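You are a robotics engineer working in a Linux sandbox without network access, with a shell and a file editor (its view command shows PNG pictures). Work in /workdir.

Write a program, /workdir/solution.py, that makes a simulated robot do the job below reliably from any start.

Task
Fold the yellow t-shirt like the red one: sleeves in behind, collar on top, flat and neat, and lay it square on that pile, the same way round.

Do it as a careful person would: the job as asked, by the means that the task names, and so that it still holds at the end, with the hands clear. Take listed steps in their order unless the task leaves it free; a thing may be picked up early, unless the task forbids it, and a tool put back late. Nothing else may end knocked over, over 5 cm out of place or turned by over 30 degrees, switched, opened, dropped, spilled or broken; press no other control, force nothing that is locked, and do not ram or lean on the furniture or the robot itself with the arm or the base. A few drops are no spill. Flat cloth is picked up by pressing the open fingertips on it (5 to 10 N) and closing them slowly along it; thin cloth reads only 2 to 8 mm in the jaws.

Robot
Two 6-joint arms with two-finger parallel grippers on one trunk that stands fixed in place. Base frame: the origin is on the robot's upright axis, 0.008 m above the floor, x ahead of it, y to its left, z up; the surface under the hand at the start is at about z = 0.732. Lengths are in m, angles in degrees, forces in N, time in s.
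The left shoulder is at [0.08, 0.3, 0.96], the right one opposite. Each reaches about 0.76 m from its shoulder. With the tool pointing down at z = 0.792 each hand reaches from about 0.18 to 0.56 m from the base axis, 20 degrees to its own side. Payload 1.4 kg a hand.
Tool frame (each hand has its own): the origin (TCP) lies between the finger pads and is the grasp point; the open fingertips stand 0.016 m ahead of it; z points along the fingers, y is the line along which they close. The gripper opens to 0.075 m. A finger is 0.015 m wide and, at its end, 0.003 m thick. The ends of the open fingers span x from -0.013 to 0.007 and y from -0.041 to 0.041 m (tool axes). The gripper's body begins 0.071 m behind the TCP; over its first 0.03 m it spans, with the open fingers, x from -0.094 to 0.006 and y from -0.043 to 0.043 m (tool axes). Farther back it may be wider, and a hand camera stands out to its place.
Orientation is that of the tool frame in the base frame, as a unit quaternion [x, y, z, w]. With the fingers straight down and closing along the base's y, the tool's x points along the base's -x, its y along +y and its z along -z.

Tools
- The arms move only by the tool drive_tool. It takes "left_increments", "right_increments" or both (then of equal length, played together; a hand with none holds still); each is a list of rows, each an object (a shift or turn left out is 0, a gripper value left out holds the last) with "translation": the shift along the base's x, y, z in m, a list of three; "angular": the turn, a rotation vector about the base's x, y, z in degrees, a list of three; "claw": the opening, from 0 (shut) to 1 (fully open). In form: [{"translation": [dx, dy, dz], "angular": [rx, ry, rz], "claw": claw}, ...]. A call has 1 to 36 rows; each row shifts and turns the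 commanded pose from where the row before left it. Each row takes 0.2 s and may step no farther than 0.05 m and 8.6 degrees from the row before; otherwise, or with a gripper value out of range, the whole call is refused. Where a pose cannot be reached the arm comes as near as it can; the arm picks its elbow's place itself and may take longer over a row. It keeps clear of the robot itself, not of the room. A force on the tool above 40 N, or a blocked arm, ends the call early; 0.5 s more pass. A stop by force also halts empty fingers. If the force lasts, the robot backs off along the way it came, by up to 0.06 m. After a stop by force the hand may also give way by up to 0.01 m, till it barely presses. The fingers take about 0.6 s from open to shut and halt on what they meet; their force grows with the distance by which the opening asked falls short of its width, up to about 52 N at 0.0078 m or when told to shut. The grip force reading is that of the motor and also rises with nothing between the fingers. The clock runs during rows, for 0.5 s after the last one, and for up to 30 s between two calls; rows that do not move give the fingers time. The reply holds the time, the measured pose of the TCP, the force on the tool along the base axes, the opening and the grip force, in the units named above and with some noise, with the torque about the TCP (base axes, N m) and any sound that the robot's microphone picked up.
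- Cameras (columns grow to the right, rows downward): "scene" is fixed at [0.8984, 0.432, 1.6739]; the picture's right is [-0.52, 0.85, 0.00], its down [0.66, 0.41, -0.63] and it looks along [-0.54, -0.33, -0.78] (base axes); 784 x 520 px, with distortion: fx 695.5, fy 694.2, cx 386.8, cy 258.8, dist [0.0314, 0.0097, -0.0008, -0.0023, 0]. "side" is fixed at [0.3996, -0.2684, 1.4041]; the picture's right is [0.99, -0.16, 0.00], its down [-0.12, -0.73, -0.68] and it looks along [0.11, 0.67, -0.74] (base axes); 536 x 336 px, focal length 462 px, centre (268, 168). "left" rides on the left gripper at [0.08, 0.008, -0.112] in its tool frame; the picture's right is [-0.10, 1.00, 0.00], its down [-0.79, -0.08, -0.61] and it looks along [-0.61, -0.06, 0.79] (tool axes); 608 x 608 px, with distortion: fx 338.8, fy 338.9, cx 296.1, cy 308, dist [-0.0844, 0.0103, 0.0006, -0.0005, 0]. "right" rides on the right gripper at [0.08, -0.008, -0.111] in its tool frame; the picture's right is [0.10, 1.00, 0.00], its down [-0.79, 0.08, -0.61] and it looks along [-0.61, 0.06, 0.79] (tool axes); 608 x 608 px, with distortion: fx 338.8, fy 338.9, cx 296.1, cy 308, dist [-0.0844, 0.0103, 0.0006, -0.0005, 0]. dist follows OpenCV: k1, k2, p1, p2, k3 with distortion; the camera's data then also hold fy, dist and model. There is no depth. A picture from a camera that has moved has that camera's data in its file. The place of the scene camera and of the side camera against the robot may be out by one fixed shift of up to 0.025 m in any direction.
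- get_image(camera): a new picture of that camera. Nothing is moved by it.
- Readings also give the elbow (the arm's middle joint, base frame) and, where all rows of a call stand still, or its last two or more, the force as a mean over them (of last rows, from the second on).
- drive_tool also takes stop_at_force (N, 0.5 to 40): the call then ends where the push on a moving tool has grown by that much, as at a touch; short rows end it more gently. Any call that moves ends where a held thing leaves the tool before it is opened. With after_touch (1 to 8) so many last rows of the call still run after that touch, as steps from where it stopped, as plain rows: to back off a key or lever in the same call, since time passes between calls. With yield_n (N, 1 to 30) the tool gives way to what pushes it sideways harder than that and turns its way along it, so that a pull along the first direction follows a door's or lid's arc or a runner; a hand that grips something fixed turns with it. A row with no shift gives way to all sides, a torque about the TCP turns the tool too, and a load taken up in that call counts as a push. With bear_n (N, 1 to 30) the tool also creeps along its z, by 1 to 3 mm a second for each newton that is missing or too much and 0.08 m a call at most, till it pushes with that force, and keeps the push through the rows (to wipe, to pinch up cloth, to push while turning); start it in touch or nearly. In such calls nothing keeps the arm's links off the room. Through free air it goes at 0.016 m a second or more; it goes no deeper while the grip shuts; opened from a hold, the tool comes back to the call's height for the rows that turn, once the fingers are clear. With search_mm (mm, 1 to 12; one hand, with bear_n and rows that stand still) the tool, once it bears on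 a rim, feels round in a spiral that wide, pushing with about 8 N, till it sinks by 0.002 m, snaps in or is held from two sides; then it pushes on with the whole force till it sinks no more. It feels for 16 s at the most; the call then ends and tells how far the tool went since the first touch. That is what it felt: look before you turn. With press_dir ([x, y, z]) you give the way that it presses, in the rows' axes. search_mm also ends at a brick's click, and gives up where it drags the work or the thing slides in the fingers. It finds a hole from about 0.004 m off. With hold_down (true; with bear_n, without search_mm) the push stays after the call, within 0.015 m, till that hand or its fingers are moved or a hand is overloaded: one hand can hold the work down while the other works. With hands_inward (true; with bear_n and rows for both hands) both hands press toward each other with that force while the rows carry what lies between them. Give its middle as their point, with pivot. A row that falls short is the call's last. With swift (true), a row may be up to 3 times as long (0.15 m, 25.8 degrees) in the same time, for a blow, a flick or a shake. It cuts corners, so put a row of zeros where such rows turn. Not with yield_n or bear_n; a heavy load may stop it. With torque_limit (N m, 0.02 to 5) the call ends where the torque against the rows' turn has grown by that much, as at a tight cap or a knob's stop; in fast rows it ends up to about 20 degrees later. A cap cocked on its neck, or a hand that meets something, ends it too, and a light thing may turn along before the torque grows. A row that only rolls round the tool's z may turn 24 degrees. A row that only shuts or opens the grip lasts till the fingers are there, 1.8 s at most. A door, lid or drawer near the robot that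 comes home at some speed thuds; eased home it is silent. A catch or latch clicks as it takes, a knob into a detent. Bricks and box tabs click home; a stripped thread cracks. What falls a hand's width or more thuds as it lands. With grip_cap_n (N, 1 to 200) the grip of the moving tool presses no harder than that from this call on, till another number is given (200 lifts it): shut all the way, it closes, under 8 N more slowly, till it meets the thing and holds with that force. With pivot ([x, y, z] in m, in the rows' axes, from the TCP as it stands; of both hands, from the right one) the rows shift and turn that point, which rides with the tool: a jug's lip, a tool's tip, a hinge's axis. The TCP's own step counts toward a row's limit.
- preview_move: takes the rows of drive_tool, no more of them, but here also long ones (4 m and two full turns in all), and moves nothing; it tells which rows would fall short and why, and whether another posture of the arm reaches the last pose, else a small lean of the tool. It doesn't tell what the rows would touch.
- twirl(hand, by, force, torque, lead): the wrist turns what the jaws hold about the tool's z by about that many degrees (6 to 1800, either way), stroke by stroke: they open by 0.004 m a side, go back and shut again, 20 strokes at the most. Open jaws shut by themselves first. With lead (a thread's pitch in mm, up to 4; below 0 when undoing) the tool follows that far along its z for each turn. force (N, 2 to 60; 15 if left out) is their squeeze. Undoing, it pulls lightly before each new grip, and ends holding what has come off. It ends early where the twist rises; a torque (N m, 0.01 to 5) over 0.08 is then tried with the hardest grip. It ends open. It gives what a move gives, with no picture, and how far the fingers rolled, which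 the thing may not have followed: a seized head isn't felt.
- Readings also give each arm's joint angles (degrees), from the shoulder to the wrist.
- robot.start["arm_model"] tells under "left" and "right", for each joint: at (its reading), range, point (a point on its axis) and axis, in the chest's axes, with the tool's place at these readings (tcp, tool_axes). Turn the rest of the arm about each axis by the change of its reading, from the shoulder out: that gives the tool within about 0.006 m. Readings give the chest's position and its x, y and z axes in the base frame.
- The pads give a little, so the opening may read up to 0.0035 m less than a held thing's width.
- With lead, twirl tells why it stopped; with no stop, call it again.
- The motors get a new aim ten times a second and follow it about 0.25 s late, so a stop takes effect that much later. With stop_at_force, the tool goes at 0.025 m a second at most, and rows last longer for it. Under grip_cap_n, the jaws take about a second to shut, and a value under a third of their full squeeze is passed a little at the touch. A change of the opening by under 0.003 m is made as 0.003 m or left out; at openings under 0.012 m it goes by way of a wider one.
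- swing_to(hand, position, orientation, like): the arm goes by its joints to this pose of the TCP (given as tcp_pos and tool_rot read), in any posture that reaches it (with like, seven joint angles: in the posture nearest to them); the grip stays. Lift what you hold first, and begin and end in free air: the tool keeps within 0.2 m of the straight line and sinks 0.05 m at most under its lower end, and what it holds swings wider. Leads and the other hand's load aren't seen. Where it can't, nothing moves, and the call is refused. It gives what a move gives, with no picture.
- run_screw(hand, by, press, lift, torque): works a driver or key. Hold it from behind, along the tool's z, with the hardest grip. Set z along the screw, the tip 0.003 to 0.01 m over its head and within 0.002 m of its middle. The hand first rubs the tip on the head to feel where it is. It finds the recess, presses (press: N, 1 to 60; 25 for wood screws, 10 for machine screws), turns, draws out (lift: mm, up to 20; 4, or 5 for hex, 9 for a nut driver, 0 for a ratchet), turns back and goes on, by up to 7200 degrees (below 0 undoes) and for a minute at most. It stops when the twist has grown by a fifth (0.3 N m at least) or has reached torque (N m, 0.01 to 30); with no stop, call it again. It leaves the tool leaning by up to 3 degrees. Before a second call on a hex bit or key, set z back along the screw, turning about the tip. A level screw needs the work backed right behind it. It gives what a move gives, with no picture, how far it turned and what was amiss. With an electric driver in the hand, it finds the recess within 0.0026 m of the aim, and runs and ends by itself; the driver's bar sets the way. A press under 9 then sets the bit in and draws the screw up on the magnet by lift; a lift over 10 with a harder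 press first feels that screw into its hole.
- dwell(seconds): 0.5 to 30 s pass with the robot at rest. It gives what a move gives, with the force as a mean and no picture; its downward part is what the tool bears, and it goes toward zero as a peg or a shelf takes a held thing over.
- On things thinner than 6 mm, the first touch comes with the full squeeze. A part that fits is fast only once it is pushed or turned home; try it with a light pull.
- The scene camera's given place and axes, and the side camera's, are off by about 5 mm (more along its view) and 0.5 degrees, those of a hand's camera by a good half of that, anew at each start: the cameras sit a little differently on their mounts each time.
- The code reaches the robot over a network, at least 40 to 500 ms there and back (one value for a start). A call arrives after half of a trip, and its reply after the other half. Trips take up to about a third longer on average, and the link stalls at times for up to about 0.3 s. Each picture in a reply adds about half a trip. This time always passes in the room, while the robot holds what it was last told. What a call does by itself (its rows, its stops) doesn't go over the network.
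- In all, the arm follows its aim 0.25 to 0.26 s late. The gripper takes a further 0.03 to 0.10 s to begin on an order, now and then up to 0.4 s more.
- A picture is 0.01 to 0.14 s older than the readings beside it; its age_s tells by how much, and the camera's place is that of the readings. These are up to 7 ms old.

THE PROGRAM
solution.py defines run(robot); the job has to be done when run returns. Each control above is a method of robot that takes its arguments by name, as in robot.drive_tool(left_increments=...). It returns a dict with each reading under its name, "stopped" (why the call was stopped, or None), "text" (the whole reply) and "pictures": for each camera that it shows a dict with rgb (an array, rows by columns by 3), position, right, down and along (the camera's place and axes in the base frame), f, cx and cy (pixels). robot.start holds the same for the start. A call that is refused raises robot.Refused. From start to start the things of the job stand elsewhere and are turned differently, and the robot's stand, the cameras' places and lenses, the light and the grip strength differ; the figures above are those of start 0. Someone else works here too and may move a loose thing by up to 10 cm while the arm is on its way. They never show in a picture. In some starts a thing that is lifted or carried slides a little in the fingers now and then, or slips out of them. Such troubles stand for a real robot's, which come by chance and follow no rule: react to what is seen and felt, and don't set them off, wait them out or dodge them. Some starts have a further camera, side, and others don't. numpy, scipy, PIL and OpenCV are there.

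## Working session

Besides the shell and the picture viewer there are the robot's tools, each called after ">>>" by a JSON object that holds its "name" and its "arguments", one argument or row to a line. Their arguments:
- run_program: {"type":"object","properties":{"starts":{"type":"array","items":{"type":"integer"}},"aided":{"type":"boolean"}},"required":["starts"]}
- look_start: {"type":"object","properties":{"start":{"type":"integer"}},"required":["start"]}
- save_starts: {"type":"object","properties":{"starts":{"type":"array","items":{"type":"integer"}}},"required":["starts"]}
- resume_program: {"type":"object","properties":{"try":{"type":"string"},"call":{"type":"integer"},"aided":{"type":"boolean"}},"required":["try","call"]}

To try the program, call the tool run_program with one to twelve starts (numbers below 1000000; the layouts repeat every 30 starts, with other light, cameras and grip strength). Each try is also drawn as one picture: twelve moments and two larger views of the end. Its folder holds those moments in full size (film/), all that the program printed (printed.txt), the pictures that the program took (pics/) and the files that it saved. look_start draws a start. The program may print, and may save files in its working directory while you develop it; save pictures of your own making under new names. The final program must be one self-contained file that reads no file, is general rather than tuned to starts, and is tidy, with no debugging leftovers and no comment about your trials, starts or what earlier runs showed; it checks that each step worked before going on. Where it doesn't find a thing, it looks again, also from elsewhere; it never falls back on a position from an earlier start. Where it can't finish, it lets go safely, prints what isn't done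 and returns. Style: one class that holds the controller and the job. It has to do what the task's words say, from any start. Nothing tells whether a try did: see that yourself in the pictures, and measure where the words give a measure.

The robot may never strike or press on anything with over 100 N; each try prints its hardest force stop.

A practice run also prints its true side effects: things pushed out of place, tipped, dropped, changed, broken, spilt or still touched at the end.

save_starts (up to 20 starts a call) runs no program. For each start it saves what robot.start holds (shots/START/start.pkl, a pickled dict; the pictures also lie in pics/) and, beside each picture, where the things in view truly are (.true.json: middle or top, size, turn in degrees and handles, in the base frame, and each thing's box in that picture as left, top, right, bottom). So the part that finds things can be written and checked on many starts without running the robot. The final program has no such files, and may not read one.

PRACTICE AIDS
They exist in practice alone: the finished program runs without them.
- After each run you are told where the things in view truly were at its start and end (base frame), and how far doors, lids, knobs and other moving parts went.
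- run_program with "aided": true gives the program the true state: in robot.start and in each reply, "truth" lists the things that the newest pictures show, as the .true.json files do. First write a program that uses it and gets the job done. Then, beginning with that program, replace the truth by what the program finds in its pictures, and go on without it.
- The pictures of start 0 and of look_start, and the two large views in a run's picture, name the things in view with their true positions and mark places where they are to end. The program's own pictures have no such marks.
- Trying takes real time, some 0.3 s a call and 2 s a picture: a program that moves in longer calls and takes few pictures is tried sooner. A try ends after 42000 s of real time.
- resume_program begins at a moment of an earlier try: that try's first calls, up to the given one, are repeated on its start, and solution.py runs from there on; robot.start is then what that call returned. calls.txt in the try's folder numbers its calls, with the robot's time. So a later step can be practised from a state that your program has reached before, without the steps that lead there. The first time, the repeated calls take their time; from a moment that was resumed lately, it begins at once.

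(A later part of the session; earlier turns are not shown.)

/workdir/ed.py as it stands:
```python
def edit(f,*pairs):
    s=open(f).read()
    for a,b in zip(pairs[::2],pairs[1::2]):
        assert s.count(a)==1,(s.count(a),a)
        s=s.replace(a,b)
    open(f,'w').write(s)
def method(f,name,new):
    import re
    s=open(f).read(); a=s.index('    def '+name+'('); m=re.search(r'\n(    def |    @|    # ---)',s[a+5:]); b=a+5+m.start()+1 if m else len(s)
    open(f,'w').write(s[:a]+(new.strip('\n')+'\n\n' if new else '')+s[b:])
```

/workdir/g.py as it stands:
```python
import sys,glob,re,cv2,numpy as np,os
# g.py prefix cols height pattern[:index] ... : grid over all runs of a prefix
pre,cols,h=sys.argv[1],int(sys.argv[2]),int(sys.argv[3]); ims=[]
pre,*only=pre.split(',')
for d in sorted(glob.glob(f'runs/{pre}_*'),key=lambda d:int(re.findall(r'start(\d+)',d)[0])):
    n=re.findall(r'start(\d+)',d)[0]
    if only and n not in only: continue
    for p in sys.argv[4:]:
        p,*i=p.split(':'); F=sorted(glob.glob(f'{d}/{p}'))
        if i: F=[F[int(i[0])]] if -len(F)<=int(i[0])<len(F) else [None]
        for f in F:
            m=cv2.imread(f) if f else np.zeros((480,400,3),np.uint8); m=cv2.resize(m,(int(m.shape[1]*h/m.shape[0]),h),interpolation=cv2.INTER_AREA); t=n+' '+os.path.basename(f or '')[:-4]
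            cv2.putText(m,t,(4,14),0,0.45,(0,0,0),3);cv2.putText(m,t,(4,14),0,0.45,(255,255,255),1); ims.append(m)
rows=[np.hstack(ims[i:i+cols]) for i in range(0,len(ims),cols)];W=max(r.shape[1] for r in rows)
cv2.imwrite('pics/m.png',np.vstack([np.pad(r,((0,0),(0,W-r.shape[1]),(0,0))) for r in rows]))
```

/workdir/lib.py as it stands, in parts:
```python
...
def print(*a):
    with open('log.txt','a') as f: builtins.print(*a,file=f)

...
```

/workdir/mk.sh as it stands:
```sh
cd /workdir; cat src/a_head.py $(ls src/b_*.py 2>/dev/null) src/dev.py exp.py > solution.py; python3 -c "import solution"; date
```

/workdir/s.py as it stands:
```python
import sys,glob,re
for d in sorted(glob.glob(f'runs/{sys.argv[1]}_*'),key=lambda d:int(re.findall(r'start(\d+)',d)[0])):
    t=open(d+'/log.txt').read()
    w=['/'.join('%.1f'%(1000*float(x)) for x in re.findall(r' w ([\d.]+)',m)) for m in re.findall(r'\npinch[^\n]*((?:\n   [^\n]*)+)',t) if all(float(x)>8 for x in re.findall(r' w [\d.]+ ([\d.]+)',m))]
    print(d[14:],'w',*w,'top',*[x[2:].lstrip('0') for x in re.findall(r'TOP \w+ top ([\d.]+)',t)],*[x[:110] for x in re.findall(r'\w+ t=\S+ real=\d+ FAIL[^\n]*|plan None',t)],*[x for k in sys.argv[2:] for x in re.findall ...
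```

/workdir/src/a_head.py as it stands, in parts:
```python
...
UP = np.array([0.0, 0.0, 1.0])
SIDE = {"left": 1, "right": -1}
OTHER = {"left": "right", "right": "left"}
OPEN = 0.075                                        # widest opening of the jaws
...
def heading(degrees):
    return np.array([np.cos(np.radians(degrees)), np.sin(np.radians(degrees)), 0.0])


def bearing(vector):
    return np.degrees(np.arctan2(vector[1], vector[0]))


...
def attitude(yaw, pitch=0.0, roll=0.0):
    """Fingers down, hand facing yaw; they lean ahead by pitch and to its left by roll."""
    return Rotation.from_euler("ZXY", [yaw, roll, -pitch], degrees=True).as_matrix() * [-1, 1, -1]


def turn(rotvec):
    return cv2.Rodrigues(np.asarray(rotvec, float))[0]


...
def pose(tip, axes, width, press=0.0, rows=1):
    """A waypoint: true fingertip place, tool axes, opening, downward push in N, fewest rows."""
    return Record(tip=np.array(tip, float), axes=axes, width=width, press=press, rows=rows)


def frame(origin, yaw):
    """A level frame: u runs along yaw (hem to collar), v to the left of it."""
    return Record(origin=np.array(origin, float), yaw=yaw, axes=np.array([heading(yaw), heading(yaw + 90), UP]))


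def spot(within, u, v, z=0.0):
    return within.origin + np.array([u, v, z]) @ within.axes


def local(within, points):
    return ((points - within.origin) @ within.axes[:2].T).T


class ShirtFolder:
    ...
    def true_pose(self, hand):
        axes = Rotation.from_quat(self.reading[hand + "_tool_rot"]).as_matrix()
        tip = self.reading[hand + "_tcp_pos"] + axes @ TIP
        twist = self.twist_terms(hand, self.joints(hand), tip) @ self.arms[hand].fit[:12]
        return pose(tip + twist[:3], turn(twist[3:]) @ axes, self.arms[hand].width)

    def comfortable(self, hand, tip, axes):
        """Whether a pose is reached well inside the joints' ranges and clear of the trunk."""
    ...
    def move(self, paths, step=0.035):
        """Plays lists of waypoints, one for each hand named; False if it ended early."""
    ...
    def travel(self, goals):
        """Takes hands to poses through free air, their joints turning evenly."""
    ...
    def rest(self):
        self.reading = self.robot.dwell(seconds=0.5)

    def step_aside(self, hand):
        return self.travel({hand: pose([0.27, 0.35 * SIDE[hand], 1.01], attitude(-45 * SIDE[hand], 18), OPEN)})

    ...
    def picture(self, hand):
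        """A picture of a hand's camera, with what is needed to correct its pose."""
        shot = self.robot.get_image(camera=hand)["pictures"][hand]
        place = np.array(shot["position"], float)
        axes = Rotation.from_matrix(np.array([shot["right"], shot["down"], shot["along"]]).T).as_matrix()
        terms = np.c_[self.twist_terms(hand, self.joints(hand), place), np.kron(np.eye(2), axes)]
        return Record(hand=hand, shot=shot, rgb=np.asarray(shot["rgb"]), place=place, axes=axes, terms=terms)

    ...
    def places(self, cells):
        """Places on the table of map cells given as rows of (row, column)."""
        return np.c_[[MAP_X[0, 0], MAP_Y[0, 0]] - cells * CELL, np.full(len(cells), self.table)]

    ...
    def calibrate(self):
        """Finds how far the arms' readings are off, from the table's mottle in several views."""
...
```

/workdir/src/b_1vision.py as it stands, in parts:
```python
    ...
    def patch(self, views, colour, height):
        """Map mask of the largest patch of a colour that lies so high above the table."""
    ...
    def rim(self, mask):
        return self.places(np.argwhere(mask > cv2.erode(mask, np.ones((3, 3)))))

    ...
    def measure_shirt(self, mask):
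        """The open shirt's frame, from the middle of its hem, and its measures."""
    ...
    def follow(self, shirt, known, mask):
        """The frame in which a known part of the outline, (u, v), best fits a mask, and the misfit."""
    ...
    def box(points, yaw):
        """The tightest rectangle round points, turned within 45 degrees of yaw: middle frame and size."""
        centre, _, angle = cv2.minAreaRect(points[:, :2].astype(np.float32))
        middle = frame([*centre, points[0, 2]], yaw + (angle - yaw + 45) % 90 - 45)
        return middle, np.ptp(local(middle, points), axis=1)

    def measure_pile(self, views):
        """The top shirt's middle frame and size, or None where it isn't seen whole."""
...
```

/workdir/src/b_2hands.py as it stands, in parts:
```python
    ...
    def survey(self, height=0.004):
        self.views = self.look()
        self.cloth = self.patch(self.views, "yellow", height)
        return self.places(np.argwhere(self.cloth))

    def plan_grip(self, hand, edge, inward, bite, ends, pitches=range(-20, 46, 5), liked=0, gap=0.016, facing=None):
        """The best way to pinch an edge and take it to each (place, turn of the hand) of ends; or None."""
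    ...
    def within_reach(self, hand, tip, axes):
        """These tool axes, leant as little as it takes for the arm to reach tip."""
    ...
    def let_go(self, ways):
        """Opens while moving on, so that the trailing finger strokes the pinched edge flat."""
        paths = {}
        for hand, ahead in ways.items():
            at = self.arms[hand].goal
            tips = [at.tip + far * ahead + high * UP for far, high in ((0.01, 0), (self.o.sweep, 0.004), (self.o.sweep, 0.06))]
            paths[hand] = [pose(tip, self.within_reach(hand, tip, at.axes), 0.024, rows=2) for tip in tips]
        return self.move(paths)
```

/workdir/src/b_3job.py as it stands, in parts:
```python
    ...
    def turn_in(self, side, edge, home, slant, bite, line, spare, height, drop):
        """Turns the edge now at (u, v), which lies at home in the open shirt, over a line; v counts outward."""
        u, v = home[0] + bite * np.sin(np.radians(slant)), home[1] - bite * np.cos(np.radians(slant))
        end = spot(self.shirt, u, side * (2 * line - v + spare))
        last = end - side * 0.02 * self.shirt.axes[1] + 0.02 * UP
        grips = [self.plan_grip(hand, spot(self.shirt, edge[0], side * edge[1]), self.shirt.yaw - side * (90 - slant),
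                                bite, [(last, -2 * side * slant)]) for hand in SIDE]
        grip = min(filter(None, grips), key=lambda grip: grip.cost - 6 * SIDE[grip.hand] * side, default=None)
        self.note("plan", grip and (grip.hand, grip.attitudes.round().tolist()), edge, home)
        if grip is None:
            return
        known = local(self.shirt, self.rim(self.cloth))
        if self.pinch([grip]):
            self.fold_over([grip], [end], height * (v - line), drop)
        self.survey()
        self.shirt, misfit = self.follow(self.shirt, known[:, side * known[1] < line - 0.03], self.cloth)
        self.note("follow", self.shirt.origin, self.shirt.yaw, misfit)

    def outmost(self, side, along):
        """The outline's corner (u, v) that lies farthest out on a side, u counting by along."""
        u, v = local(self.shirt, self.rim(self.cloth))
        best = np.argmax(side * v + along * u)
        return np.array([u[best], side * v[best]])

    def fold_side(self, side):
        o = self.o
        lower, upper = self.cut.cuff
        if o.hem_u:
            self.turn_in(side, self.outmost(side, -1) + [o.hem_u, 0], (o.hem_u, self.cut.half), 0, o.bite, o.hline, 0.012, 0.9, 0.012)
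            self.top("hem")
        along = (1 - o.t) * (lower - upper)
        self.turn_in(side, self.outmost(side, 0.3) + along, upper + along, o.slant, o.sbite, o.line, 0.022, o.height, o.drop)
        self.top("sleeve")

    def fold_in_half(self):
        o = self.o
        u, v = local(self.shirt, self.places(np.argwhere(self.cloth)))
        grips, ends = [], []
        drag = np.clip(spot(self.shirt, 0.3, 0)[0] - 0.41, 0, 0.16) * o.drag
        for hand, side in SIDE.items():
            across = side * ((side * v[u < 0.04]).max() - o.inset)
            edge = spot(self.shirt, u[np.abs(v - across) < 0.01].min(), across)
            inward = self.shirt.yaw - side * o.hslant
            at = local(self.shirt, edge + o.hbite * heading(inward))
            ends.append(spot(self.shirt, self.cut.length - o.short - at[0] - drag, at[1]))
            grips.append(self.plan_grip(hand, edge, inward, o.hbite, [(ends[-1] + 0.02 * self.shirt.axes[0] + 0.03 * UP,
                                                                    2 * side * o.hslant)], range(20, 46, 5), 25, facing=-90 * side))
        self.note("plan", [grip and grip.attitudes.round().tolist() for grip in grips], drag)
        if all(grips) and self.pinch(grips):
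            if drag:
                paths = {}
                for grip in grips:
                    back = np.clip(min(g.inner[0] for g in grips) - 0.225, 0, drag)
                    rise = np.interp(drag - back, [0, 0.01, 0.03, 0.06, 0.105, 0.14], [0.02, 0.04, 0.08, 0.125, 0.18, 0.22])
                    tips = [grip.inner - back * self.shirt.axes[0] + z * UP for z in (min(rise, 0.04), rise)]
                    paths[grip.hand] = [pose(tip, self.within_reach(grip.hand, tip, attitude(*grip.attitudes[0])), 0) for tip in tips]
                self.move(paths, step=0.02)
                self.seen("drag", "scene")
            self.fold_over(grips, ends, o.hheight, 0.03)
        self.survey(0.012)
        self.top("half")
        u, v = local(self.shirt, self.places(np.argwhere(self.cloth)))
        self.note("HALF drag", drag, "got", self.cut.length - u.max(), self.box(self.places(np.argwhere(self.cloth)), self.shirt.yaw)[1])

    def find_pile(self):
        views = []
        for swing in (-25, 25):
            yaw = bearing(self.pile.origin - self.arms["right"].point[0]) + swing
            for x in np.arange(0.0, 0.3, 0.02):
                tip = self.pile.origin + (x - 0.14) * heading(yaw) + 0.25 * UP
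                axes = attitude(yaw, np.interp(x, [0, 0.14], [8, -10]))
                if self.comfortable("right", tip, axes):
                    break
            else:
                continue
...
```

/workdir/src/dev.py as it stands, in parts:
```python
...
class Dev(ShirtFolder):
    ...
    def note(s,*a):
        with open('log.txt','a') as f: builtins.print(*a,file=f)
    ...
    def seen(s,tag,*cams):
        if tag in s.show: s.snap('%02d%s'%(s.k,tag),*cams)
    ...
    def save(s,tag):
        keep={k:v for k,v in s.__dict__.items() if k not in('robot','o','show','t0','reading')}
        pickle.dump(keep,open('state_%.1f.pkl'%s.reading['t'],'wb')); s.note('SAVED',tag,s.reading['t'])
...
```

View /workdir/pics/m.png

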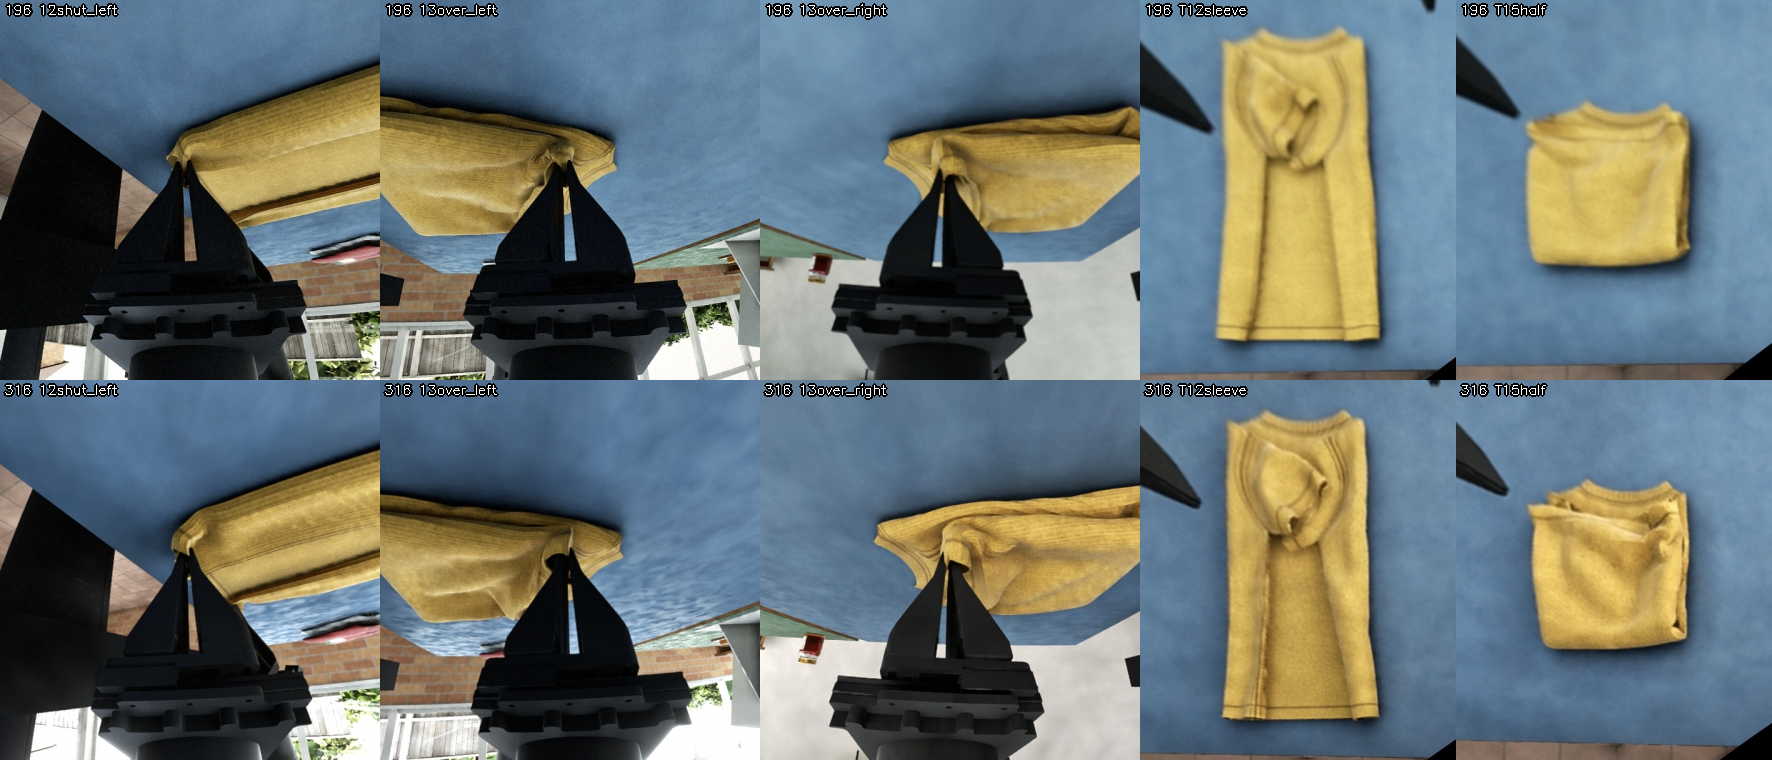

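```bash
cd /workdir && python3 - <<'E'
from ed import *
method('src/b_2hands.py','pinch','''
    def holding(self, hand):
        return self.reading[hand + "_grip_width"] > 0.0005

    def pinch(self, grips):
        """One finger stands on the cloth while the other sweeps its edge up against it; True if all hold."""
        wide, shut = {}, {}
        for grip in grips:
            axes = attitude(*grip.attitudes[0])
            shut[grip.hand] = grip.inner + 0.009 * abs(axes[2, 0]) * UP
            wide[grip.hand] = pose(shut[grip.hand] - grip.width / 2 * grip.inward, axes, grip.width)
        for hand in SIDE.keys() - wide.keys():
            self.step_aside(hand)
        above = [{hand: self.reach(hand, at.tip + z * UP, at.axes, at.width, rows=3) for hand, at in wide.items()}
                 for z in (0.07, 0.032)]
        if not (self.travel(above[0]) and self.move({hand: [at] for hand, at in above[1].items()})):
            return False
        self.seen("hover", *wide)
        paths = {}
        for hand, at in wide.items():
            off = (above[1][hand].tip - self.true_pose(hand).tip) * [1, 1, 0]
            low = shut[hand] + off
            paths[hand] = [pose(at.tip + off + 0.008 * UP, at.axes, at.width, rows=2),
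                           pose(at.tip + off, at.axes, at.width, self.o.press, rows=3),
                           pose(low, at.axes, 0, self.o.press, rows=self.o.crows), pose(low, at.axes, 0, rows=3),
                           pose(low + 0.018 * UP, at.axes, 0, rows=2)]
        held = self.move(paths) and all(map(self.holding, wide))
        self.seen("shut", *wide)
        if not held:
            self.move({hand: [pose(shut[hand] + 0.006 * UP, at.axes, 0), pose(at.tip + 0.006 * UP, at.axes, at.width, rows=3),
                              above[0][hand]] for hand, at in wide.items()})
        return held
''')
method('src/b_2hands.py','fold_over','''
    def arc(self, grip, start, end, height):
        """Eight waypoints that turn a pinched edge over."""
        path = []
        for angle in np.linspace(0, np.pi, 9)[1:]:
            share = (1 - np.cos(angle)) / 2
            axes = attitude(*grip.attitudes[0] + min(1, 1.3 * share) * (grip.attitudes[-1] - grip.attitudes[0]))
            tip = start + share * (end - start)
            tip[2] += (self.table + height - tip[2]) * np.sin(angle)
            path.append(self.reach(grip.hand, tip, axes, 0))
        return path
''')
method('src/b_2hands.py','within_reach','''
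    def reach(self, hand, tip, axes, width, press=0.0, rows=1):
        """A waypoint whose tool leans as little from these axes as it takes for the arm to get there."""
        across = heading(bearing(tip - self.arms[hand].point[0]) - 90)
        leant = (turn(np.radians(lean) * across) @ axes for lean in sorted(range(-32, 61, 4), key=abs))
        return pose(tip, next((it for it in leant if self.comfortable(hand, tip, it)), axes), width, press, rows)
''')
edit('src/b_2hands.py','pose(tip, self.within_reach(hand, tip, at.axes), 0.024, rows=2)','self.reach(hand, tip, at.axes, 0.024, rows=2)')
edit('src/a_head.py','''def turn(rotvec):''','''def flipped(yaw, skew, dip, lean):
    """The hand on a packet that lies to its left (lean 1), hangs from it (0) or lies to its right (-1)."""
    return Rotation.from_euler("Z", yaw, degrees=True).as_matrix() @ Rotation.from_euler(
        "XYX", [90 * lean, -skew, -dip * lean], degrees=True).as_matrix() * [-1, 1, -1]


def turn(rotvec):''')
f='src/b_3job.py'
method(f,'turn_in','''
    def turn_in(self, side, along, offset, home, slant, bite, line, spare, height, drop, ahead=0):
        """Turns the edge now at (u, v), which lies at home in the open shirt, over a line; v counts outward."""
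        for bite in bite + np.array([0, 0.005, 0.01]):
            edge = self.outmost(side, along) + offset
            u, v = home[0] + bite * np.sin(np.radians(slant)), home[1] - bite * np.cos(np.radians(slant))
            end = spot(self.shirt, u + ahead, side * (2 * line - v + spare), drop)
            inward = -side * self.shirt.axes[1]
            grips = [self.plan_grip(hand, spot(self.shirt, edge[0], side * edge[1]), self.shirt.yaw - side * (90 - slant),
                                    bite, [(end + 0.02 * inward, -2 * side * slant)]) for hand in SIDE]
            grip = min(filter(None, grips), key=lambda grip: grip.cost - 6 * SIDE[grip.hand] * side, default=None)
            self.note("plan", grip and (grip.hand, grip.attitudes.round().tolist()), edge, home)
            if grip is None:
                return False
            known = local(self.shirt, self.rim(self.cloth))
            held = self.pinch([grip])
            if held:
                self.move({grip.hand: self.arc(grip, self.arms[grip.hand].goal.tip, end, height * (v - line))}, step=0.03)
                self.seen("over", *SIDE)
                self.let_go({grip.hand: inward})
            self.survey()
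            self.shirt, misfit = self.follow(self.shirt, known[:, side * known[1] < line - 0.03], self.cloth)
            self.note("follow", self.shirt.origin, self.shirt.yaw, misfit)
            if held:
                return True
        return False

    def outline(self, side):
        """How far out a side of the shirt lies, at five places from the hem to the shoulder."""
        u, v = local(self.shirt, self.rim(self.cloth))
        return np.array([np.max(side * v[np.abs(u - at) < 0.02], initial=0) for at in np.linspace(0.02, self.cut.length - 0.04, 5)])
''')
method(f,'fold_side','''
    def fold_side(self, side):
        o = self.o
        lower, upper = self.cut.cuff
        if o.hem_u:
            self.turn_in(side, -1, [o.hem_u, 0], (o.hem_u, self.cut.half), 0, o.bite, o.hline, 0.012, 0.9, 0.012)
            self.top("hem")
        along = (1 - o.t) * (lower - upper)
        if not self.turn_in(side, 0.3, along, upper + along, o.slant, o.sbite, o.line, 0.022, o.height, o.drop, o.ahead):
            raise RuntimeError("sleeve")
        self.top("sleeve")
        self.note("SIDE", (1000 * self.outline(side)).round().astype(int))

    def draw_away(self, far):
        """Slides the strip away from the robot with the fingertips on its neck."""
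        known = local(self.shirt, self.rim(self.cloth))
        start, end = (spot(self.shirt, self.cut.length - 0.035 + u, 0) for u in (0, far))
        hand = "left" if end[1] > 0 else "right"
        yaw = bearing(end - self.arms[hand].point[0])
        axes = self.reach(hand, end + 0.03 * UP, attitude(yaw, 10), 0).axes
        low = 0.009 * abs(axes[2, 0]) + 0.002
        self.step_aside(OTHER[hand])
        self.travel({hand: self.reach(hand, start + 0.07 * UP, axes, 0.06)})
        self.move({hand: [pose(start + (low + 0.01) * UP, axes, 0.06, rows=3), pose(start + low * UP, axes, 0.06, 4, 3),
                          pose(end + low * UP, axes, 0.06, 4, 8), self.reach(hand, end + 0.07 * UP, axes, 0.06, rows=4)]})
        self.survey()
        was = self.shirt
        self.shirt, misfit = self.follow(self.shirt, known, self.cloth)
        self.note("DRAW", round(far, 3), local(was, self.shirt.origin).round(3), round(self.shirt.yaw - was.yaw, 1))
        self.top("draw")

    def plan_hem(self, ahead, bite):
        """Grips for both corners of the hem, were the strip to lie so much farther ahead; or None."""
        o = self.o
        u, v = local(self.shirt, self.places(np.argwhere(self.cloth)))
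        grips = []
        for hand, side in SIDE.items():
            across = side * ((side * v[u < 0.04]).max() - o.inset)
            edge = spot(self.shirt, u[np.abs(v - across) < 0.01].min() + ahead, across)
            end = edge + (0.52 - edge[0]) * self.shirt.axes[0] + 0.03 * UP
            grips.append(next(filter(None, (self.plan_grip(
                hand, edge, self.shirt.yaw - side * slant, bite, [(end, side * (slant + o.eslant))], range(20, 46, 5), 25,
                facing=-90 * side) for slant in range(o.hslant, 31, 10))), None))
        return grips if all(grips) else None
''')
method(f,'fold_in_half','''
    def fold_in_half(self):
        o = self.o
        for bite in o.hbite + np.array([0, 0.004, 0.008, 0.008]):
            if not self.plan_hem(0, bite):
                self.draw_away(next(far for far in np.arange(0.01, 0.1, 0.01) if self.plan_hem(far, bite)) + 0.025)
            grips = self.plan_hem(0, bite)
            self.note("plan", grips and [grip.attitudes.round().tolist() for grip in grips])
            if grips and self.pinch(grips):
                break
            known = local(self.shirt, self.rim(self.cloth))
            self.survey()
            self.shirt, _ = self.follow(self.shirt, known, self.cloth)
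        else:
            raise RuntimeError("hem")
        shirt = self.shirt
        held = [local(shirt, grip.inner) for grip in grips]
        half = (held[0][1] - held[1][1]) / 2 - o.narrow
        drag = np.clip(spot(shirt, 0.3, 0)[0] - 0.41, 0, 0.2)
        back = np.clip(min(g.inner[0] for g in grips) - 0.235, 0, drag)
        rise = np.interp(drag - back, [0, 0.01, 0.03, 0.06, 0.105, 0.14], [0.02, 0.04, 0.08, 0.125, 0.18, 0.22])

        def arcs(collar, middle):
            return {grip.hand: self.arc(grip, grip.inner - back * shirt.axes[0] + rise * UP, spot(
                shirt, collar - o.short - bite, middle + o.offset + SIDE[grip.hand] * half, o.hdrop), o.hheight)
                for grip in grips}

        paths = arcs(self.cut.length - drag + 0.015, 0)
        for grip in grips:
            paths[grip.hand] = [self.reach(grip.hand, grip.inner - back * shirt.axes[0] + z * UP, attitude(*grip.attitudes[0]), 0)
                                for z in (min(rise, 0.04), rise)] + paths[grip.hand][:5]
        self.move(paths, step=0.025)
        self.rest()
        self.views = [self.picture(hand) for hand in SIDE]
        self.cloth = self.patch(self.views, "yellow", 0.005)
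        self.top("mid", frame(spot(shirt, 0.2, 0), shirt.yaw))
        u, v = local(shirt, self.places(np.argwhere(self.cloth)))
        collar = u[np.abs(v) < 0.08].max()
        top = v[(u > collar - 0.035) & (np.abs(v) < 0.13)]
        middle = (top.max() + top.min()) / 2
        self.note("MID", round(collar - self.cut.length + drag, 3), round(middle, 3), round(np.ptp(top), 3))
        self.move({hand: path[5:] for hand, path in arcs(collar, middle).items()}, step=0.02)
        self.seen("over", *SIDE)
        self.let_go({hand: shirt.axes[0] for hand in SIDE})
        self.survey(0.012)
        self.top("half")
        u, v = local(self.shirt, self.places(np.argwhere(self.cloth)))
        self.note("HALF", round(u.max() - collar, 3), self.box(self.places(np.argwhere(self.cloth)), self.shirt.yaw)[1].round(3))
''')
method(f,'carry','''
    def least_dip(self, tip, yaw, skew, lean, dips):
        """The flattest of dips at which the right hand can slide to tip and back out, or a right angle."""
        out = 0.06 * heading(yaw - lean * (90 + skew)) + 0.02 * UP
        return next((dip for dip in dips if all(self.comfortable("right", at, flipped(yaw, skew, dip, lean))
                                                for at in (tip, tip + out))), 90)

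    def carry(self):
        o = self.o
        pile = self.pile
        packet, size = self.box(self.places(np.argwhere(self.cloth)), self.shirt.yaw)
        u, v = local(packet, self.rim(self.cloth))
        middle = v[np.abs(u) < 0.04]
        plans = []
        for skew in range(-15, 61, 5):
            deep = o.deep * (0.4 + 0.6 * np.cos(np.radians(skew)))
            out = -middle.min() - deep
            dips = (self.least_dip(spot(packet, o.gu, -out, 0.01), packet.yaw, skew, 1, range(o.dip, 60, 4)),
                    self.least_dip(spot(pile, o.gu, out, o.ez), pile.yaw, skew, -1, range(o.edip, 70, 4)))
            plans.append((0.35 * abs(skew - o.skew) + dips[0] + 0.6 * dips[1], skew, deep, out, *dips))
        _, skew, deep, out, dip, edip = min(plans)
        self.note("CARRY", skew, dip, edip)
        inward, axes = heading(packet.yaw + 90 - skew), flipped(packet.yaw, skew, dip, 1)
        apart = axes[:, 1] * np.sign(axes[2, 1])
        hold = spot(packet, o.gu, -out, 0.0025)
        way = (deep + 0.018) / np.cos(np.radians(skew))
        jaw = lambda back, z, w, press=0, rows=1: self.reach("right", hold - back * inward + z * UP + w / 2 * apart, axes, w, press, rows)
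        self.step_aside("left")
        self.travel({"right": jaw(way, 0.07, OPEN)})
        self.move({"right": [jaw(way, 0.01, OPEN, rows=3), jaw(way, 0, OPEN, 1, 3), jaw(o.more - 0.005, 0, OPEN, 1, 6)]})
        self.seen("in", "right")
        self.move({"right": [jaw(0, 0.002, 0, 0, 5), jaw(0, 0.01, 0, 0, 3)]})
        self.seen("held", "right")
        self.note("HELD", self.reading["right_grip_width"])
        hang = middle.max() + out
        go = lambda path, w=0: self.move({"right": [self.reach("right", tip, axes, w) for tip, axes in path]}, step=0.028)
        go([(hold + far * hang * packet.axes[1] + (0.01 + high * hang) * UP, flipped(packet.yaw, skew, dip, lean))
            for far, high, lean in ((0.08, 0.3, 0.7), (0.3, 0.65, 0.3), (0.55, 1, 0), (0.5, 1.5, 0))]
           + [(spot(pile, o.gu, -0.02, hang + 0.085), flipped(pile.yaw, skew, 0, 0))])
        self.seen("hang", "scene", "right")
        end = spot(pile, o.gu, out, o.ez)
        go([(end - far * hang * pile.axes[1] + high * hang * UP, flipped(pile.yaw, skew, edip, -lean))
            for far, high, lean in o.lay])
        self.seen("laid", "scene", "right")
        at = self.arms["right"].goal
        tip = at.tip + 0.015 * at.axes[:, 1] * np.sign(at.axes[2, 1])
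        away = -(way + 0.015) * heading(pile.yaw - 90 + skew)
        self.move({"right": [self.reach("right", to, at.axes, 0.04, rows=4) for to in (tip, tip + away, tip + away + 0.08 * UP)]})
''')
E
cat > exp.py <<'E'
BASE=dict(press=2,crows=6,sweep=0.035,t=0.95,slant=0,bite=0.022,sbite=0.02,line=0.085,hline=0.076,height=0.75,drop=0.02,hem_u=0,ahead=0,
  inset=0.022,hslant=10,eslant=10,hbite=0.018,short=0.02,hheight=0.13,hdrop=0.03,narrow=0,offset=0.005,
  gu=0,skew=0,dip=28,edip=16,deep=0.055,more=0.015,ez=0.062,
  lay=((1.2,1.05,0),(1.15,0.8,0.1),(0.85,0.5,0.5),(0.5,0.22,0.85),(0.25,0.08,1),(0,0,1)))
V={0:dict(ahead=0.02),1:dict(ahead=0.04),2:dict(ahead=0.03,slant=-15,t=1),3:dict(hem_u=0.03),4:dict(ahead=0.03,height=0.6),5:dict(ahead=0.03,line=0.078),
   7:dict(hem_u=0.03,bite=0.028,deep=0.07),10:dict(hem_u=0.05,crows=10,deep=0.04),11:dict(hem_u=0.02,press=3),12:dict(ahead=0.02,line=0.078,deep=0.07),13:dict(ahead=0.05,height=0.6,line=0.09),18:dict(ahead=0.03,slant=-15,t=1,height=0.6,line=0.08)}
def run(robot):
    c=Dev(robot); c.o=Record(**{**BASE,**V.get(c.n%30,{})}); c.show=('shut','in','held','hang','laid')
    c.pile=c.measure_pile(c.calibrate()); c.pile=c.measure_pile(c.find_pile()); r=c.truth['folded red t-shirt']
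    c.note('PILE',local(c.pile,np.array(r['centre'])).round(3),round(c.pile.yaw-r['yaw']-90,1),c.pile.size.round(3),'table',round(c.table-r['centre'][2]+0.0312,4))
    c.survey(); c.shirt,c.cut=c.measure_shirt(c.cloth)
    try:
        for side in(-1,1): c.fold_side(side)
        c.save('strip'); c.fold_in_half(); c.save('half'); c.carry()
    except RuntimeError as e: print(e)
    c.top('end',c.pile,0.06,c.find_pile(),(0.18,0.15)); c.save('end')
E
sh mk.sh
```

```text
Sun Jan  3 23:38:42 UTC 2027
```

>>> {"name": "run_program", "arguments": {
  "starts": [30,31,32,33,34,35,37,40,41,42,43,48],
  "aided": true
}}

```text
start 30: the program ran to its end; ended at 229 s after 118 calls; force stops 0; side effects: none; picture: runs/014_start30/film.png
truly, at the start (base frame, m): yellow t-shirt middle [0.478, 0.166, 0.732], its own corners (two of the hem, then the upper outer ends) [[0.268, 0.023, 0.732], [0.278, 0.324, 0.733], [0.587, 0.393, 0.733], [0.571, -0.067, 0.733]], the middle of its top edge [0.658, 0.161, 0.732], 100% lying open; folded red t-shirt middle [0.531, -0.301, 0.761], turned -64.0 degrees; folded white t-shirt middle [0.532, -0.291, 0.74], turned -66.0 degrees
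truly, at the end (base frame, m): yellow t-shirt middle [0.514, -0.316, 0.782], its own corners (two of the hem, then the upper outer ends) [[0.558, -0.211, 0.775], [0.617, -0.347, 0.756], [0.521, -0.269, 0.781], [0.556, -0.347, 0.78]], the middle of its top edge [0.603, -0.276, 0.773], 29% lying open; folded red t-shirt middle [0.524, -0.279, 0.761], turned -71.0 degrees; folded white t-shirt middle [0.532, -0.29, 0.74], turned -67.0 degrees

start 31: the program ran to its end; ended at 205 s after 118 calls; force stops 0; side effects: none; picture: runs/014_start31/film.png
truly, at the start (base frame, m): yellow t-shirt middle [0.441, 0.044, 0.734], its own corners (two of the hem, then the upper outer ends) [[0.246, -0.119, 0.733], [0.228, 0.182, 0.734], [0.529, 0.279, 0.734], [0.556, -0.18, 0.734]], the middle of its top edge [0.621, 0.054, 0.733], 100% lying open; folded red t-shirt middle [0.324, -0.447, 0.762], turned -92.0 degrees; folded white t-shirt middle [0.329, -0.442, 0.741], turned -94.0 degrees
truly, at the end (base frame, m): yellow t-shirt middle [0.305, -0.436, 0.785], its own corners (two of the hem, then the upper outer ends) [[0.378, -0.365, 0.775], [0.356, -0.538, 0.735], [0.351, -0.398, 0.788], [0.345, -0.474, 0.784]], the middle of its top edge [0.396, -0.442, 0.798], 30% lying open; folded red t-shirt middle [0.324, -0.447, 0.762], turned -92.0 degrees; folded white t-shirt middle [0.329, -0.442, 0.741], turned -94.0 degrees

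start 32: the program ran to its end; ended at 174 s after 120 calls; force stops 0; side effects: none; picture: runs/014_start32/film.png
truly, at the start (base frame, m): yellow t-shirt middle [0.448, 0.079, 0.742], its own corners (two of the hem, then the upper outer ends) [[0.253, -0.084, 0.741], [0.234, 0.217, 0.742], [0.535, 0.315, 0.742], [0.563, -0.144, 0.742]], the middle of its top edge [0.628, 0.09, 0.741], 100% lying open; folded red t-shirt middle [0.545, -0.316, 0.77], turned -116.0 degrees; folded white t-shirt middle [0.546, -0.311, 0.749], turned -119.0 degrees
truly, at the end (base frame, m): yellow t-shirt middle [0.461, 0.088, 0.747], its own corners (two of the hem, then the upper outer ends) [[0.268, 0.071, 0.745], [0.267, 0.107, 0.745], [0.573, 0.064, 0.759], [0.57, 0.125, 0.754]], the middle of its top edge [0.631, 0.1, 0.741], 50% lying open; folded red t-shirt middle [0.545, -0.316, 0.77], turned -116.0 degrees; folded white t-shirt middle [0.546, -0.311, 0.749], turned -119.0 degrees
hem

start 33: the program ran to its end; ended at 255 s after 150 calls; force stops 0; side effects: none; picture: runs/014_start33/film.png
truly, at the start (base frame, m): yellow t-shirt middle [0.438, 0.042, 0.745], its own corners (two of the hem, then the upper outer ends) [[0.209, -0.067, 0.744], [0.265, 0.229, 0.745], [0.581, 0.25, 0.745], [0.495, -0.203, 0.745]], the middle of its top edge [0.616, 0.009, 0.744], 100% lying open; folded red t-shirt middle [0.35, -0.381, 0.773], turned -87.0 degrees; folded white t-shirt middle [0.355, -0.373, 0.752], turned -90.0 degrees
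truly, at the end (base frame, m): yellow t-shirt middle [0.324, -0.388, 0.799], its own corners (two of the hem, then the upper outer ends) [[0.417, -0.388, 0.796], [0.391, -0.392, 0.785], [0.366, -0.354, 0.793], [0.342, -0.42, 0.81]], the middle of its top edge [0.417, -0.38, 0.801], 26% lying open; folded red t-shirt middle [0.35, -0.381, 0.773], turned -87.0 degrees; folded white t-shirt middle [0.355, -0.373, 0.752], turned -90.0 degrees

start 34: the program ran to its end; ended at 144 s after 110 calls; force stops 0; side effects: none; picture: runs/014_start34/film.png
truly, at the start (base frame, m): yellow t-shirt middle [0.422, 0.039, 0.741], its own corners (two of the hem, then the upper outer ends) [[0.243, -0.141, 0.741], [0.197, 0.157, 0.742], [0.487, 0.282, 0.742], [0.558, -0.173, 0.742]], the middle of its top edge [0.6, 0.067, 0.741], 100% lying open; folded red t-shirt middle [0.391, -0.372, 0.77], turned -114.0 degrees; folded white t-shirt middle [0.392, -0.368, 0.749], turned -117.0 degrees
truly, at the end (base frame, m): yellow t-shirt middle [0.434, 0.041, 0.747], its own corners (two of the hem, then the upper outer ends) [[0.25, -0.019, 0.745], [0.237, 0.043, 0.745], [0.563, 0.024, 0.759], [0.549, 0.095, 0.754]], the middle of its top edge [0.601, 0.066, 0.741], 47% lying open; folded red t-shirt middle [0.391, -0.372, 0.77], turned -114.0 degrees; folded white t-shirt middle [0.392, -0.368, 0.749], turned -117.0 degrees
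hem

start 35: the program ran to its end; ended at 148 s after 110 calls; force stops 0; side effects: none; picture: runs/014_start35/film.png
truly, at the start (base frame, m): yellow t-shirt middle [0.411, 0.12, 0.751], its own corners (two of the hem, then the upper outer ends) [[0.239, -0.066, 0.751], [0.182, 0.229, 0.752], [0.467, 0.365, 0.752], [0.554, -0.087, 0.752]], the middle of its top edge [0.588, 0.154, 0.751], 100% lying open; folded red t-shirt middle [0.386, -0.381, 0.78], turned -58.0 degrees; folded white t-shirt middle [0.386, -0.374, 0.759], turned -61.0 degrees
truly, at the end (base frame, m): yellow t-shirt middle [0.426, 0.119, 0.757], its own corners (two of the hem, then the upper outer ends) [[0.237, 0.044, 0.754], [0.264, 0.224, 0.751], [0.555, 0.075, 0.773], [0.525, 0.2, 0.757]], the middle of its top edge [0.591, 0.15, 0.751], 48% lying open; folded red t-shirt middle [0.386, -0.381, 0.78], turned -58.0 degrees; folded white t-shirt middle [0.386, -0.374, 0.759], turned -61.0 degrees
hem

start 37: the program ran to its end; ended at 206 s after 140 calls; force stops 0; side effects: none; picture: runs/014_start37/film.png
truly, at the start (base frame, m): yellow t-shirt middle [0.487, 0.091, 0.739], its own corners (two of the hem, then the upper outer ends) [[0.252, -0.005, 0.738], [0.325, 0.287, 0.739], [0.642, 0.29, 0.739], [0.529, -0.157, 0.739]], the middle of its top edge [0.662, 0.048, 0.738], 100% lying open; folded red t-shirt middle [0.506, -0.295, 0.767], turned -48.0 degrees; folded white t-shirt middle [0.505, -0.292, 0.746], turned -51.0 degrees
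truly, at the end (base frame, m): yellow t-shirt middle [0.499, -0.325, 0.794], its own corners (two of the hem, then the upper outer ends) [[0.569, -0.263, 0.791], [0.535, -0.234, 0.778], [0.493, -0.289, 0.8], [0.537, -0.35, 0.793]], the middle of its top edge [0.574, -0.268, 0.792], 25% lying open; folded red t-shirt middle [0.506, -0.295, 0.767], turned -48.0 degrees; folded white t-shirt middle [0.505, -0.292, 0.746], turned -51.0 degrees

start 40: the program ran to its end; ended at 261 s after 140 calls; force stops 0; side effects: none; picture: runs/014_start40/film.png
truly, at the start (base frame, m): yellow t-shirt middle [0.483, -0.016, 0.742], its own corners (two of the hem, then the upper outer ends) [[0.273, -0.16, 0.742], [0.284, 0.141, 0.743], [0.592, 0.211, 0.743], [0.577, -0.249, 0.743]], the middle of its top edge [0.663, -0.022, 0.742], 100% lying open; folded red t-shirt middle [0.503, -0.448, 0.771], turned -56.0 degrees; folded white t-shirt middle [0.503, -0.446, 0.75], turned -59.0 degrees
truly, at the end (base frame, m): yellow t-shirt middle [0.505, -0.455, 0.795], its own corners (two of the hem, then the upper outer ends) [[0.571, -0.414, 0.796], [0.606, -0.45, 0.782], [0.517, -0.412, 0.782], [0.535, -0.461, 0.797]], the middle of its top edge [0.584, -0.4, 0.787], 29% lying open; folded red t-shirt middle [0.503, -0.448, 0.771], turned -56.0 degrees; folded white t-shirt middle [0.503, -0.446, 0.75], turned -59.0 degrees

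start 41: the program ran to its end; ended at 249 s after 150 calls; force stops 0; side effects: none; picture: runs/014_start41/film.png
truly, at the start (base frame, m): yellow t-shirt middle [0.494, -0.082, 0.748], its own corners (two of the hem, then the upper outer ends) [[0.286, -0.227, 0.747], [0.293, 0.074, 0.748], [0.601, 0.146, 0.749], [0.59, -0.314, 0.749]], the middle of its top edge [0.675, -0.086, 0.747], 100% lying open; folded red t-shirt middle [0.366, -0.484, 0.776], turned -60.0 degrees; folded white t-shirt middle [0.366, -0.478, 0.756], turned -63.0 degrees
truly, at the end (base frame, m): yellow t-shirt middle [0.357, -0.497, 0.801], its own corners (two of the hem, then the upper outer ends) [[0.424, -0.444, 0.802], [0.445, -0.472, 0.788], [0.363, -0.466, 0.791], [0.37, -0.514, 0.803]], the middle of its top edge [0.439, -0.46, 0.806], 27% lying open; folded red t-shirt middle [0.365, -0.484, 0.776], turned -60.0 degrees; folded white t-shirt middle [0.366, -0.478, 0.756], turned -63.0 degrees

start 42: the program crashed; ended at 50 s after 42 calls; force stops 0; side effects: none; picture: runs/014_start42/film.png
truly, at the start (base frame, m): yellow t-shirt middle [0.398, 0.018, 0.745], its own corners (two of the hem, then the upper outer ends) [[0.203, -0.145, 0.745], [0.184, 0.156, 0.746], [0.485, 0.254, 0.746], [0.513, -0.205, 0.746]], the middle of its top edge [0.578, 0.029, 0.745], 100% lying open; folded red t-shirt middle [0.271, -0.335, 0.774], turned -95.0 degrees; folded white t-shirt middle [0.276, -0.33, 0.753], turned -97.0 degrees
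truly, at the end (base frame, m): yellow t-shirt middle [0.398, 0.018, 0.745], its own corners (two of the hem, then the upper outer ends) [[0.203, -0.145, 0.745], [0.184, 0.156, 0.746], [0.485, 0.254, 0.746], [0.513, -0.205, 0.746]], the middle of its top edge [0.578, 0.029, 0.745], 100% lying open; folded red t-shirt middle [0.271, -0.335, 0.774], turned -95.0 degrees; folded white t-shirt middle [0.276, -0.33, 0.753], turned -97.0 degrees
Traceback (most recent call last):
  File "solution.py", line 867, in run
    c.pile=c.measure_pile(c.calibrate()); c.pile=c.measure_pile(c.find_pile()); r=c.truth['folded red t-shirt']
                                                 ~~~~~~~~~~~~~~^^^^^^^^^^^^^^^
  File "solution.py", line 494, in measure_pile
    mask = self.patch(views, "red", PILE_RIM)
  File "solution.py", line 428, in patch
    mask = cv2.morphologyEx((votes > 0.02).astype(np.uint8), cv2.MORPH_OPEN, np.ones((3, 3)))
                            ^^^^^^^^^^^^^^^^^^^^^
AttributeError: 'bool' object has no attribute 'astype'

start 43: the program ran to its end; ended at 153 s after 105 calls; force stops 0; side effects: none; picture: runs/014_start43/film.png
truly, at the start (base frame, m): yellow t-shirt middle [0.408, 0.089, 0.739], its own corners (two of the hem, then the upper outer ends) [[0.206, -0.065, 0.739], [0.2, 0.236, 0.739], [0.505, 0.321, 0.74], [0.513, -0.139, 0.74]], the middle of its top edge [0.588, 0.093, 0.738], 100% lying open; folded red t-shirt middle [0.492, -0.323, 0.767], turned -116.0 degrees; folded white t-shirt middle [0.494, -0.32, 0.747], turned -119.0 degrees
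truly, at the end (base frame, m): yellow t-shirt middle [0.428, 0.094, 0.745], its own corners (two of the hem, then the upper outer ends) [[0.284, -0.005, 0.739], [0.275, 0.222, 0.739], [0.561, 0.074, 0.756], [0.562, 0.117, 0.749]], the middle of its top edge [0.588, 0.095, 0.738], 52% lying open; folded red t-shirt middle [0.492, -0.323, 0.767], turned -116.0 degrees; folded white t-shirt middle [0.494, -0.32, 0.747], turned -119.0 degrees
hem

start 48: the program crashed; ended at 64 s after 42 calls; force stops 0; side effects: none; picture: runs/014_start48/film.png
truly, at the start (base frame, m): yellow t-shirt middle [0.387, 0.123, 0.736], its own corners (two of the hem, then the upper outer ends) [[0.197, -0.046, 0.736], [0.169, 0.254, 0.736], [0.466, 0.362, 0.737], [0.509, -0.097, 0.737]], the middle of its top edge [0.566, 0.14, 0.735], 100% lying open; folded red t-shirt middle [0.268, -0.369, 0.764], turned -87.0 degrees; folded white t-shirt middle [0.274, -0.364, 0.744], turned -90.0 degrees
truly, at the end (base frame, m): yellow t-shirt middle [0.387, 0.123, 0.736], its own corners (two of the hem, then the upper outer ends) [[0.197, -0.046, 0.736], [0.169, 0.254, 0.736], [0.466, 0.362, 0.737], [0.509, -0.097, 0.737]], the middle of its top edge [0.566, 0.14, 0.735], 100% lying open; folded red t-shirt middle [0.268, -0.369, 0.764], turned -87.0 degrees; folded white t-shirt middle [0.274, -0.364, 0.744], turned -90.0 degrees
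Traceback (most recent call last):
  File "solution.py", line 867, in run
    c.pile=c.measure_pile(c.calibrate()); c.pile=c.measure_pile(c.find_pile()); r=c.truth['folded red t-shirt']
                                                 ~~~~~~~~~~~~~~^^^^^^^^^^^^^^^
  File "solution.py", line 494, in measure_pile
    mask = self.patch(views, "red", PILE_RIM)
  File "solution.py", line 428, in patch
    mask = cv2.morphologyEx((votes > 0.02).astype(np.uint8), cv2.MORPH_OPEN, np.ones((3, 3)))
                            ^^^^^^^^^^^^^^^^^^^^^
AttributeError: 'bool' object has no attribute 'astype'
```

```bash
cd /workdir && python3 s.py 014 PILE SIDE DRAW MID HALF CARRY HELD && python3 g.py 014,30,31,33,37,40,41 7 270 'T*sleeve*:-1' 'T*mid*' 'T*half*' '*held*' '*hang_right*' '*laid_right*' 'T*end*'
```

```text
30 w 2.3 1.6 0.0/2.3 1.4/3.1 top 26 30 133 45 77 carry t=218.0 real=1761 FAIL None['row 12 (row 12: joint 4 at its end (1 is at the shoulder); short by 0.021 m PILE [0.007 0.   ] 0.6 [0.191 0.177] table 0.0001 SIDE [85 83 82 82 85] SIDE [129 114  86  93  96] MID 0.048 0.004 0.188 HALF -0.009 [0.193 0.205] CARRY 0 28 16 HELD 0.0089
31 w 1.9 1.5 1.5/0.0 1.9/1.2 top 31 31 135 54 87 carry t=195.1 real=1610 FAIL None['row 11 (row 11: joint 4 at its end (1 is at the shoulder); short by 0.02 m  PILE [0.004 0.005] 2.0 [0.192 0.176] table 0.0006 SIDE [85 74 75 83 94] SIDE [ 88 139  91  91  99] MID 0.05 0.008 0.182 HALF -0.008 [0.198 0.246] CARRY 5 28 16 HELD 0.0084
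32 w 1.4 0.0 1.8 top 30 28 28 pinch t=132.2 real=592 FAIL None['row 1 (row 1: the arm would meet the other arm; short by 0.01 m and 0.0 degr pinch t=133.6 real=607 FAIL stopped in row 2 (left hand): the arm was blocked (hand on the other arm); the com pinch t=143.7 real=629 FAIL stopped in row 1 (left hand): the arm was blocked (hand on the other arm); the com pinch t=145.3 real=643 FAIL None['row 2 (row 2: the arm would meet the other arm; short by 0.01 m and 1.0 degr travel t=153.3 real=674 FAIL None['row 12 (row 12: the arm would meet the other arm; short by 0.02 m and 5.0 d travel t=161.5 real=682 FAIL None['row 12 (row 12: the arm would meet the other arm; short by 0.01 m and 3.0 d PILE [0.005 0.004] -0.6 [0.193 0.173] table 0.0005 SIDE [64 71 77 85 95] SIDE [75 80 87 92 96]
33 w 0.0 2.0 1.7 0.0 3.2 1.9 3.1/2.2 top 26 23 26 23 135 39 79 carry t=245.2 real=1907 FAIL None['row 10 (row 10: joint 4 at its end (1 is at the shoulder); short by 0.021 m PILE [ 0.005 -0.   ] -3.0 [0.19  0.174] table 0.002 SIDE [79 86 86 83 87] SIDE [ 78  83  86  94 106] MID 0.031 0.003 0.186 HALF 0.004 [0.196 0.193] CARRY 15 28 16 HELD 0.0075
34 w 2.3 top 26 25 26 pinch t=104.7 real=469 FAIL stopped in row 2 (left hand): the arm was blocked (hand on the other arm); the com pinch t=116.5 real=528 FAIL None['row 1 (row 1: the arm would meet the other arm; short by 0.008 m and 0.0 deg pinch t=117.5 real=541 FAIL None['row 1 (row 1: the arm would meet the other arm; short by 0.019 m and 3.0 deg travel t=125.0 real=574 FAIL None['row 12 (row 12: the arm would meet the other arm; short by 0.017 m and 5.0  travel t=132.2 real=581 FAIL None['row 11 (row 11: the arm would meet the other arm; short by 0.011 m and 3.0  PILE [0.004 0.004] 0.5 [0.193 0.174] table 0.0005 SIDE [59 67 74 83 96] SIDE [63 71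 79 89 98]
35 w 2.0 2.0 top 26 30 28 pinch t=107.2 real=477 FAIL stopped in row 2 (left hand): the arm was blocked (hand on the other arm); the com pinch t=119.3 real=529 FAIL None['row 1 (row 1: the arm would meet the other arm; short by 0.019 m and 1.0 deg pinch t=120.3 real=539 FAIL None['row 1 (row 1: the arm would meet the other arm; short by 0.016 m and 1.0 deg travel t=128.0 real=549 FAIL None['row 12 (row 12: the arm would meet the other arm; short by 0.016 m and 4.0  travel t=135.6 real=557 FAIL None['row 12 (row 12: the arm would meet the other arm; short by 0.019 m and 5.0  PILE [0.003 0.002] 2.7 [0.187 0.177] table 0.0007 SIDE [64 68 71 77 84] SIDE [ 74 133  81  78  85]
37 w 4.3 2.0 2.6 1.6 0.0/2.6 2.0/2.2 top 25 24 29 36 135 45 82 PILE [0.004 0.002] 1.7 [0.187 0.175] table 0.0015 SIDE [78 88 90 90 89] SIDE [ 73  79  85  94 101] MID 0.04 0.011 0.187 HALF -0.002 [0.191 0.193] CARRY 0 28 16 HELD 0.0081
40 w 2.9 1.8 0.0 3.2 1.1 1.8/2.5 top 28 32 32 38 136 45 77 PILE [0.002 0.001] 2.2 [0.186 0.177] table -0.0001 SIDE [ 72  80  86  92 101] SIDE [ 83  91  95  97 103] MID 0.031 -0.0 0.2 HALF -0.006 [0.192 0.206] CARRY 0 28 16 HELD 0.0072
41 w 3.1 1.6 0.0 2.0 2.7/3.1 top 27 26 29 35 134 38 79 PILE [0.006 0.001] -0.6 [0.193 0.18 ] table 0.0007 SIDE [85 91 93 95 99] SIDE [83 89 91 93 95] MID 0.037 -0.015 0.198 HALF -0.008 [0.194 0.197] CARRY -10 28 16 HELD 0.0078
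42 w top
43 w 1.7 1.7 top 32 31 32 pinch t=114.0 real=470 FAIL None["row 1 (row 1: the arm would meet the robot's body; short by 0.007 m and 0.0  pinch t=116.3 real=521 FAIL None["row 3 (row 3: the arm would meet the robot's body; short by 0.006 m and 0.0  travel t=124.9 real=560 FAIL None['row 12 (row 12: the arm would meet the other arm; short by 0.007 m and 2.0  travel t=132.7 real=568 FAIL None['row 11 (row 11: the arm would meet the other arm; short by 0.005 m and 2.0  travel t=140.1 real=575 FAIL None['row 9 (row 9: the arm would meet the other arm; short by 0.012 m and 3.0 de PILE [0.004 0.004] -0.6 [0.189 0.172] table 0.0016 SIDE [ 50  69  69  84 104] SIDE [ 79 133  86  95 110]
48 w top
```

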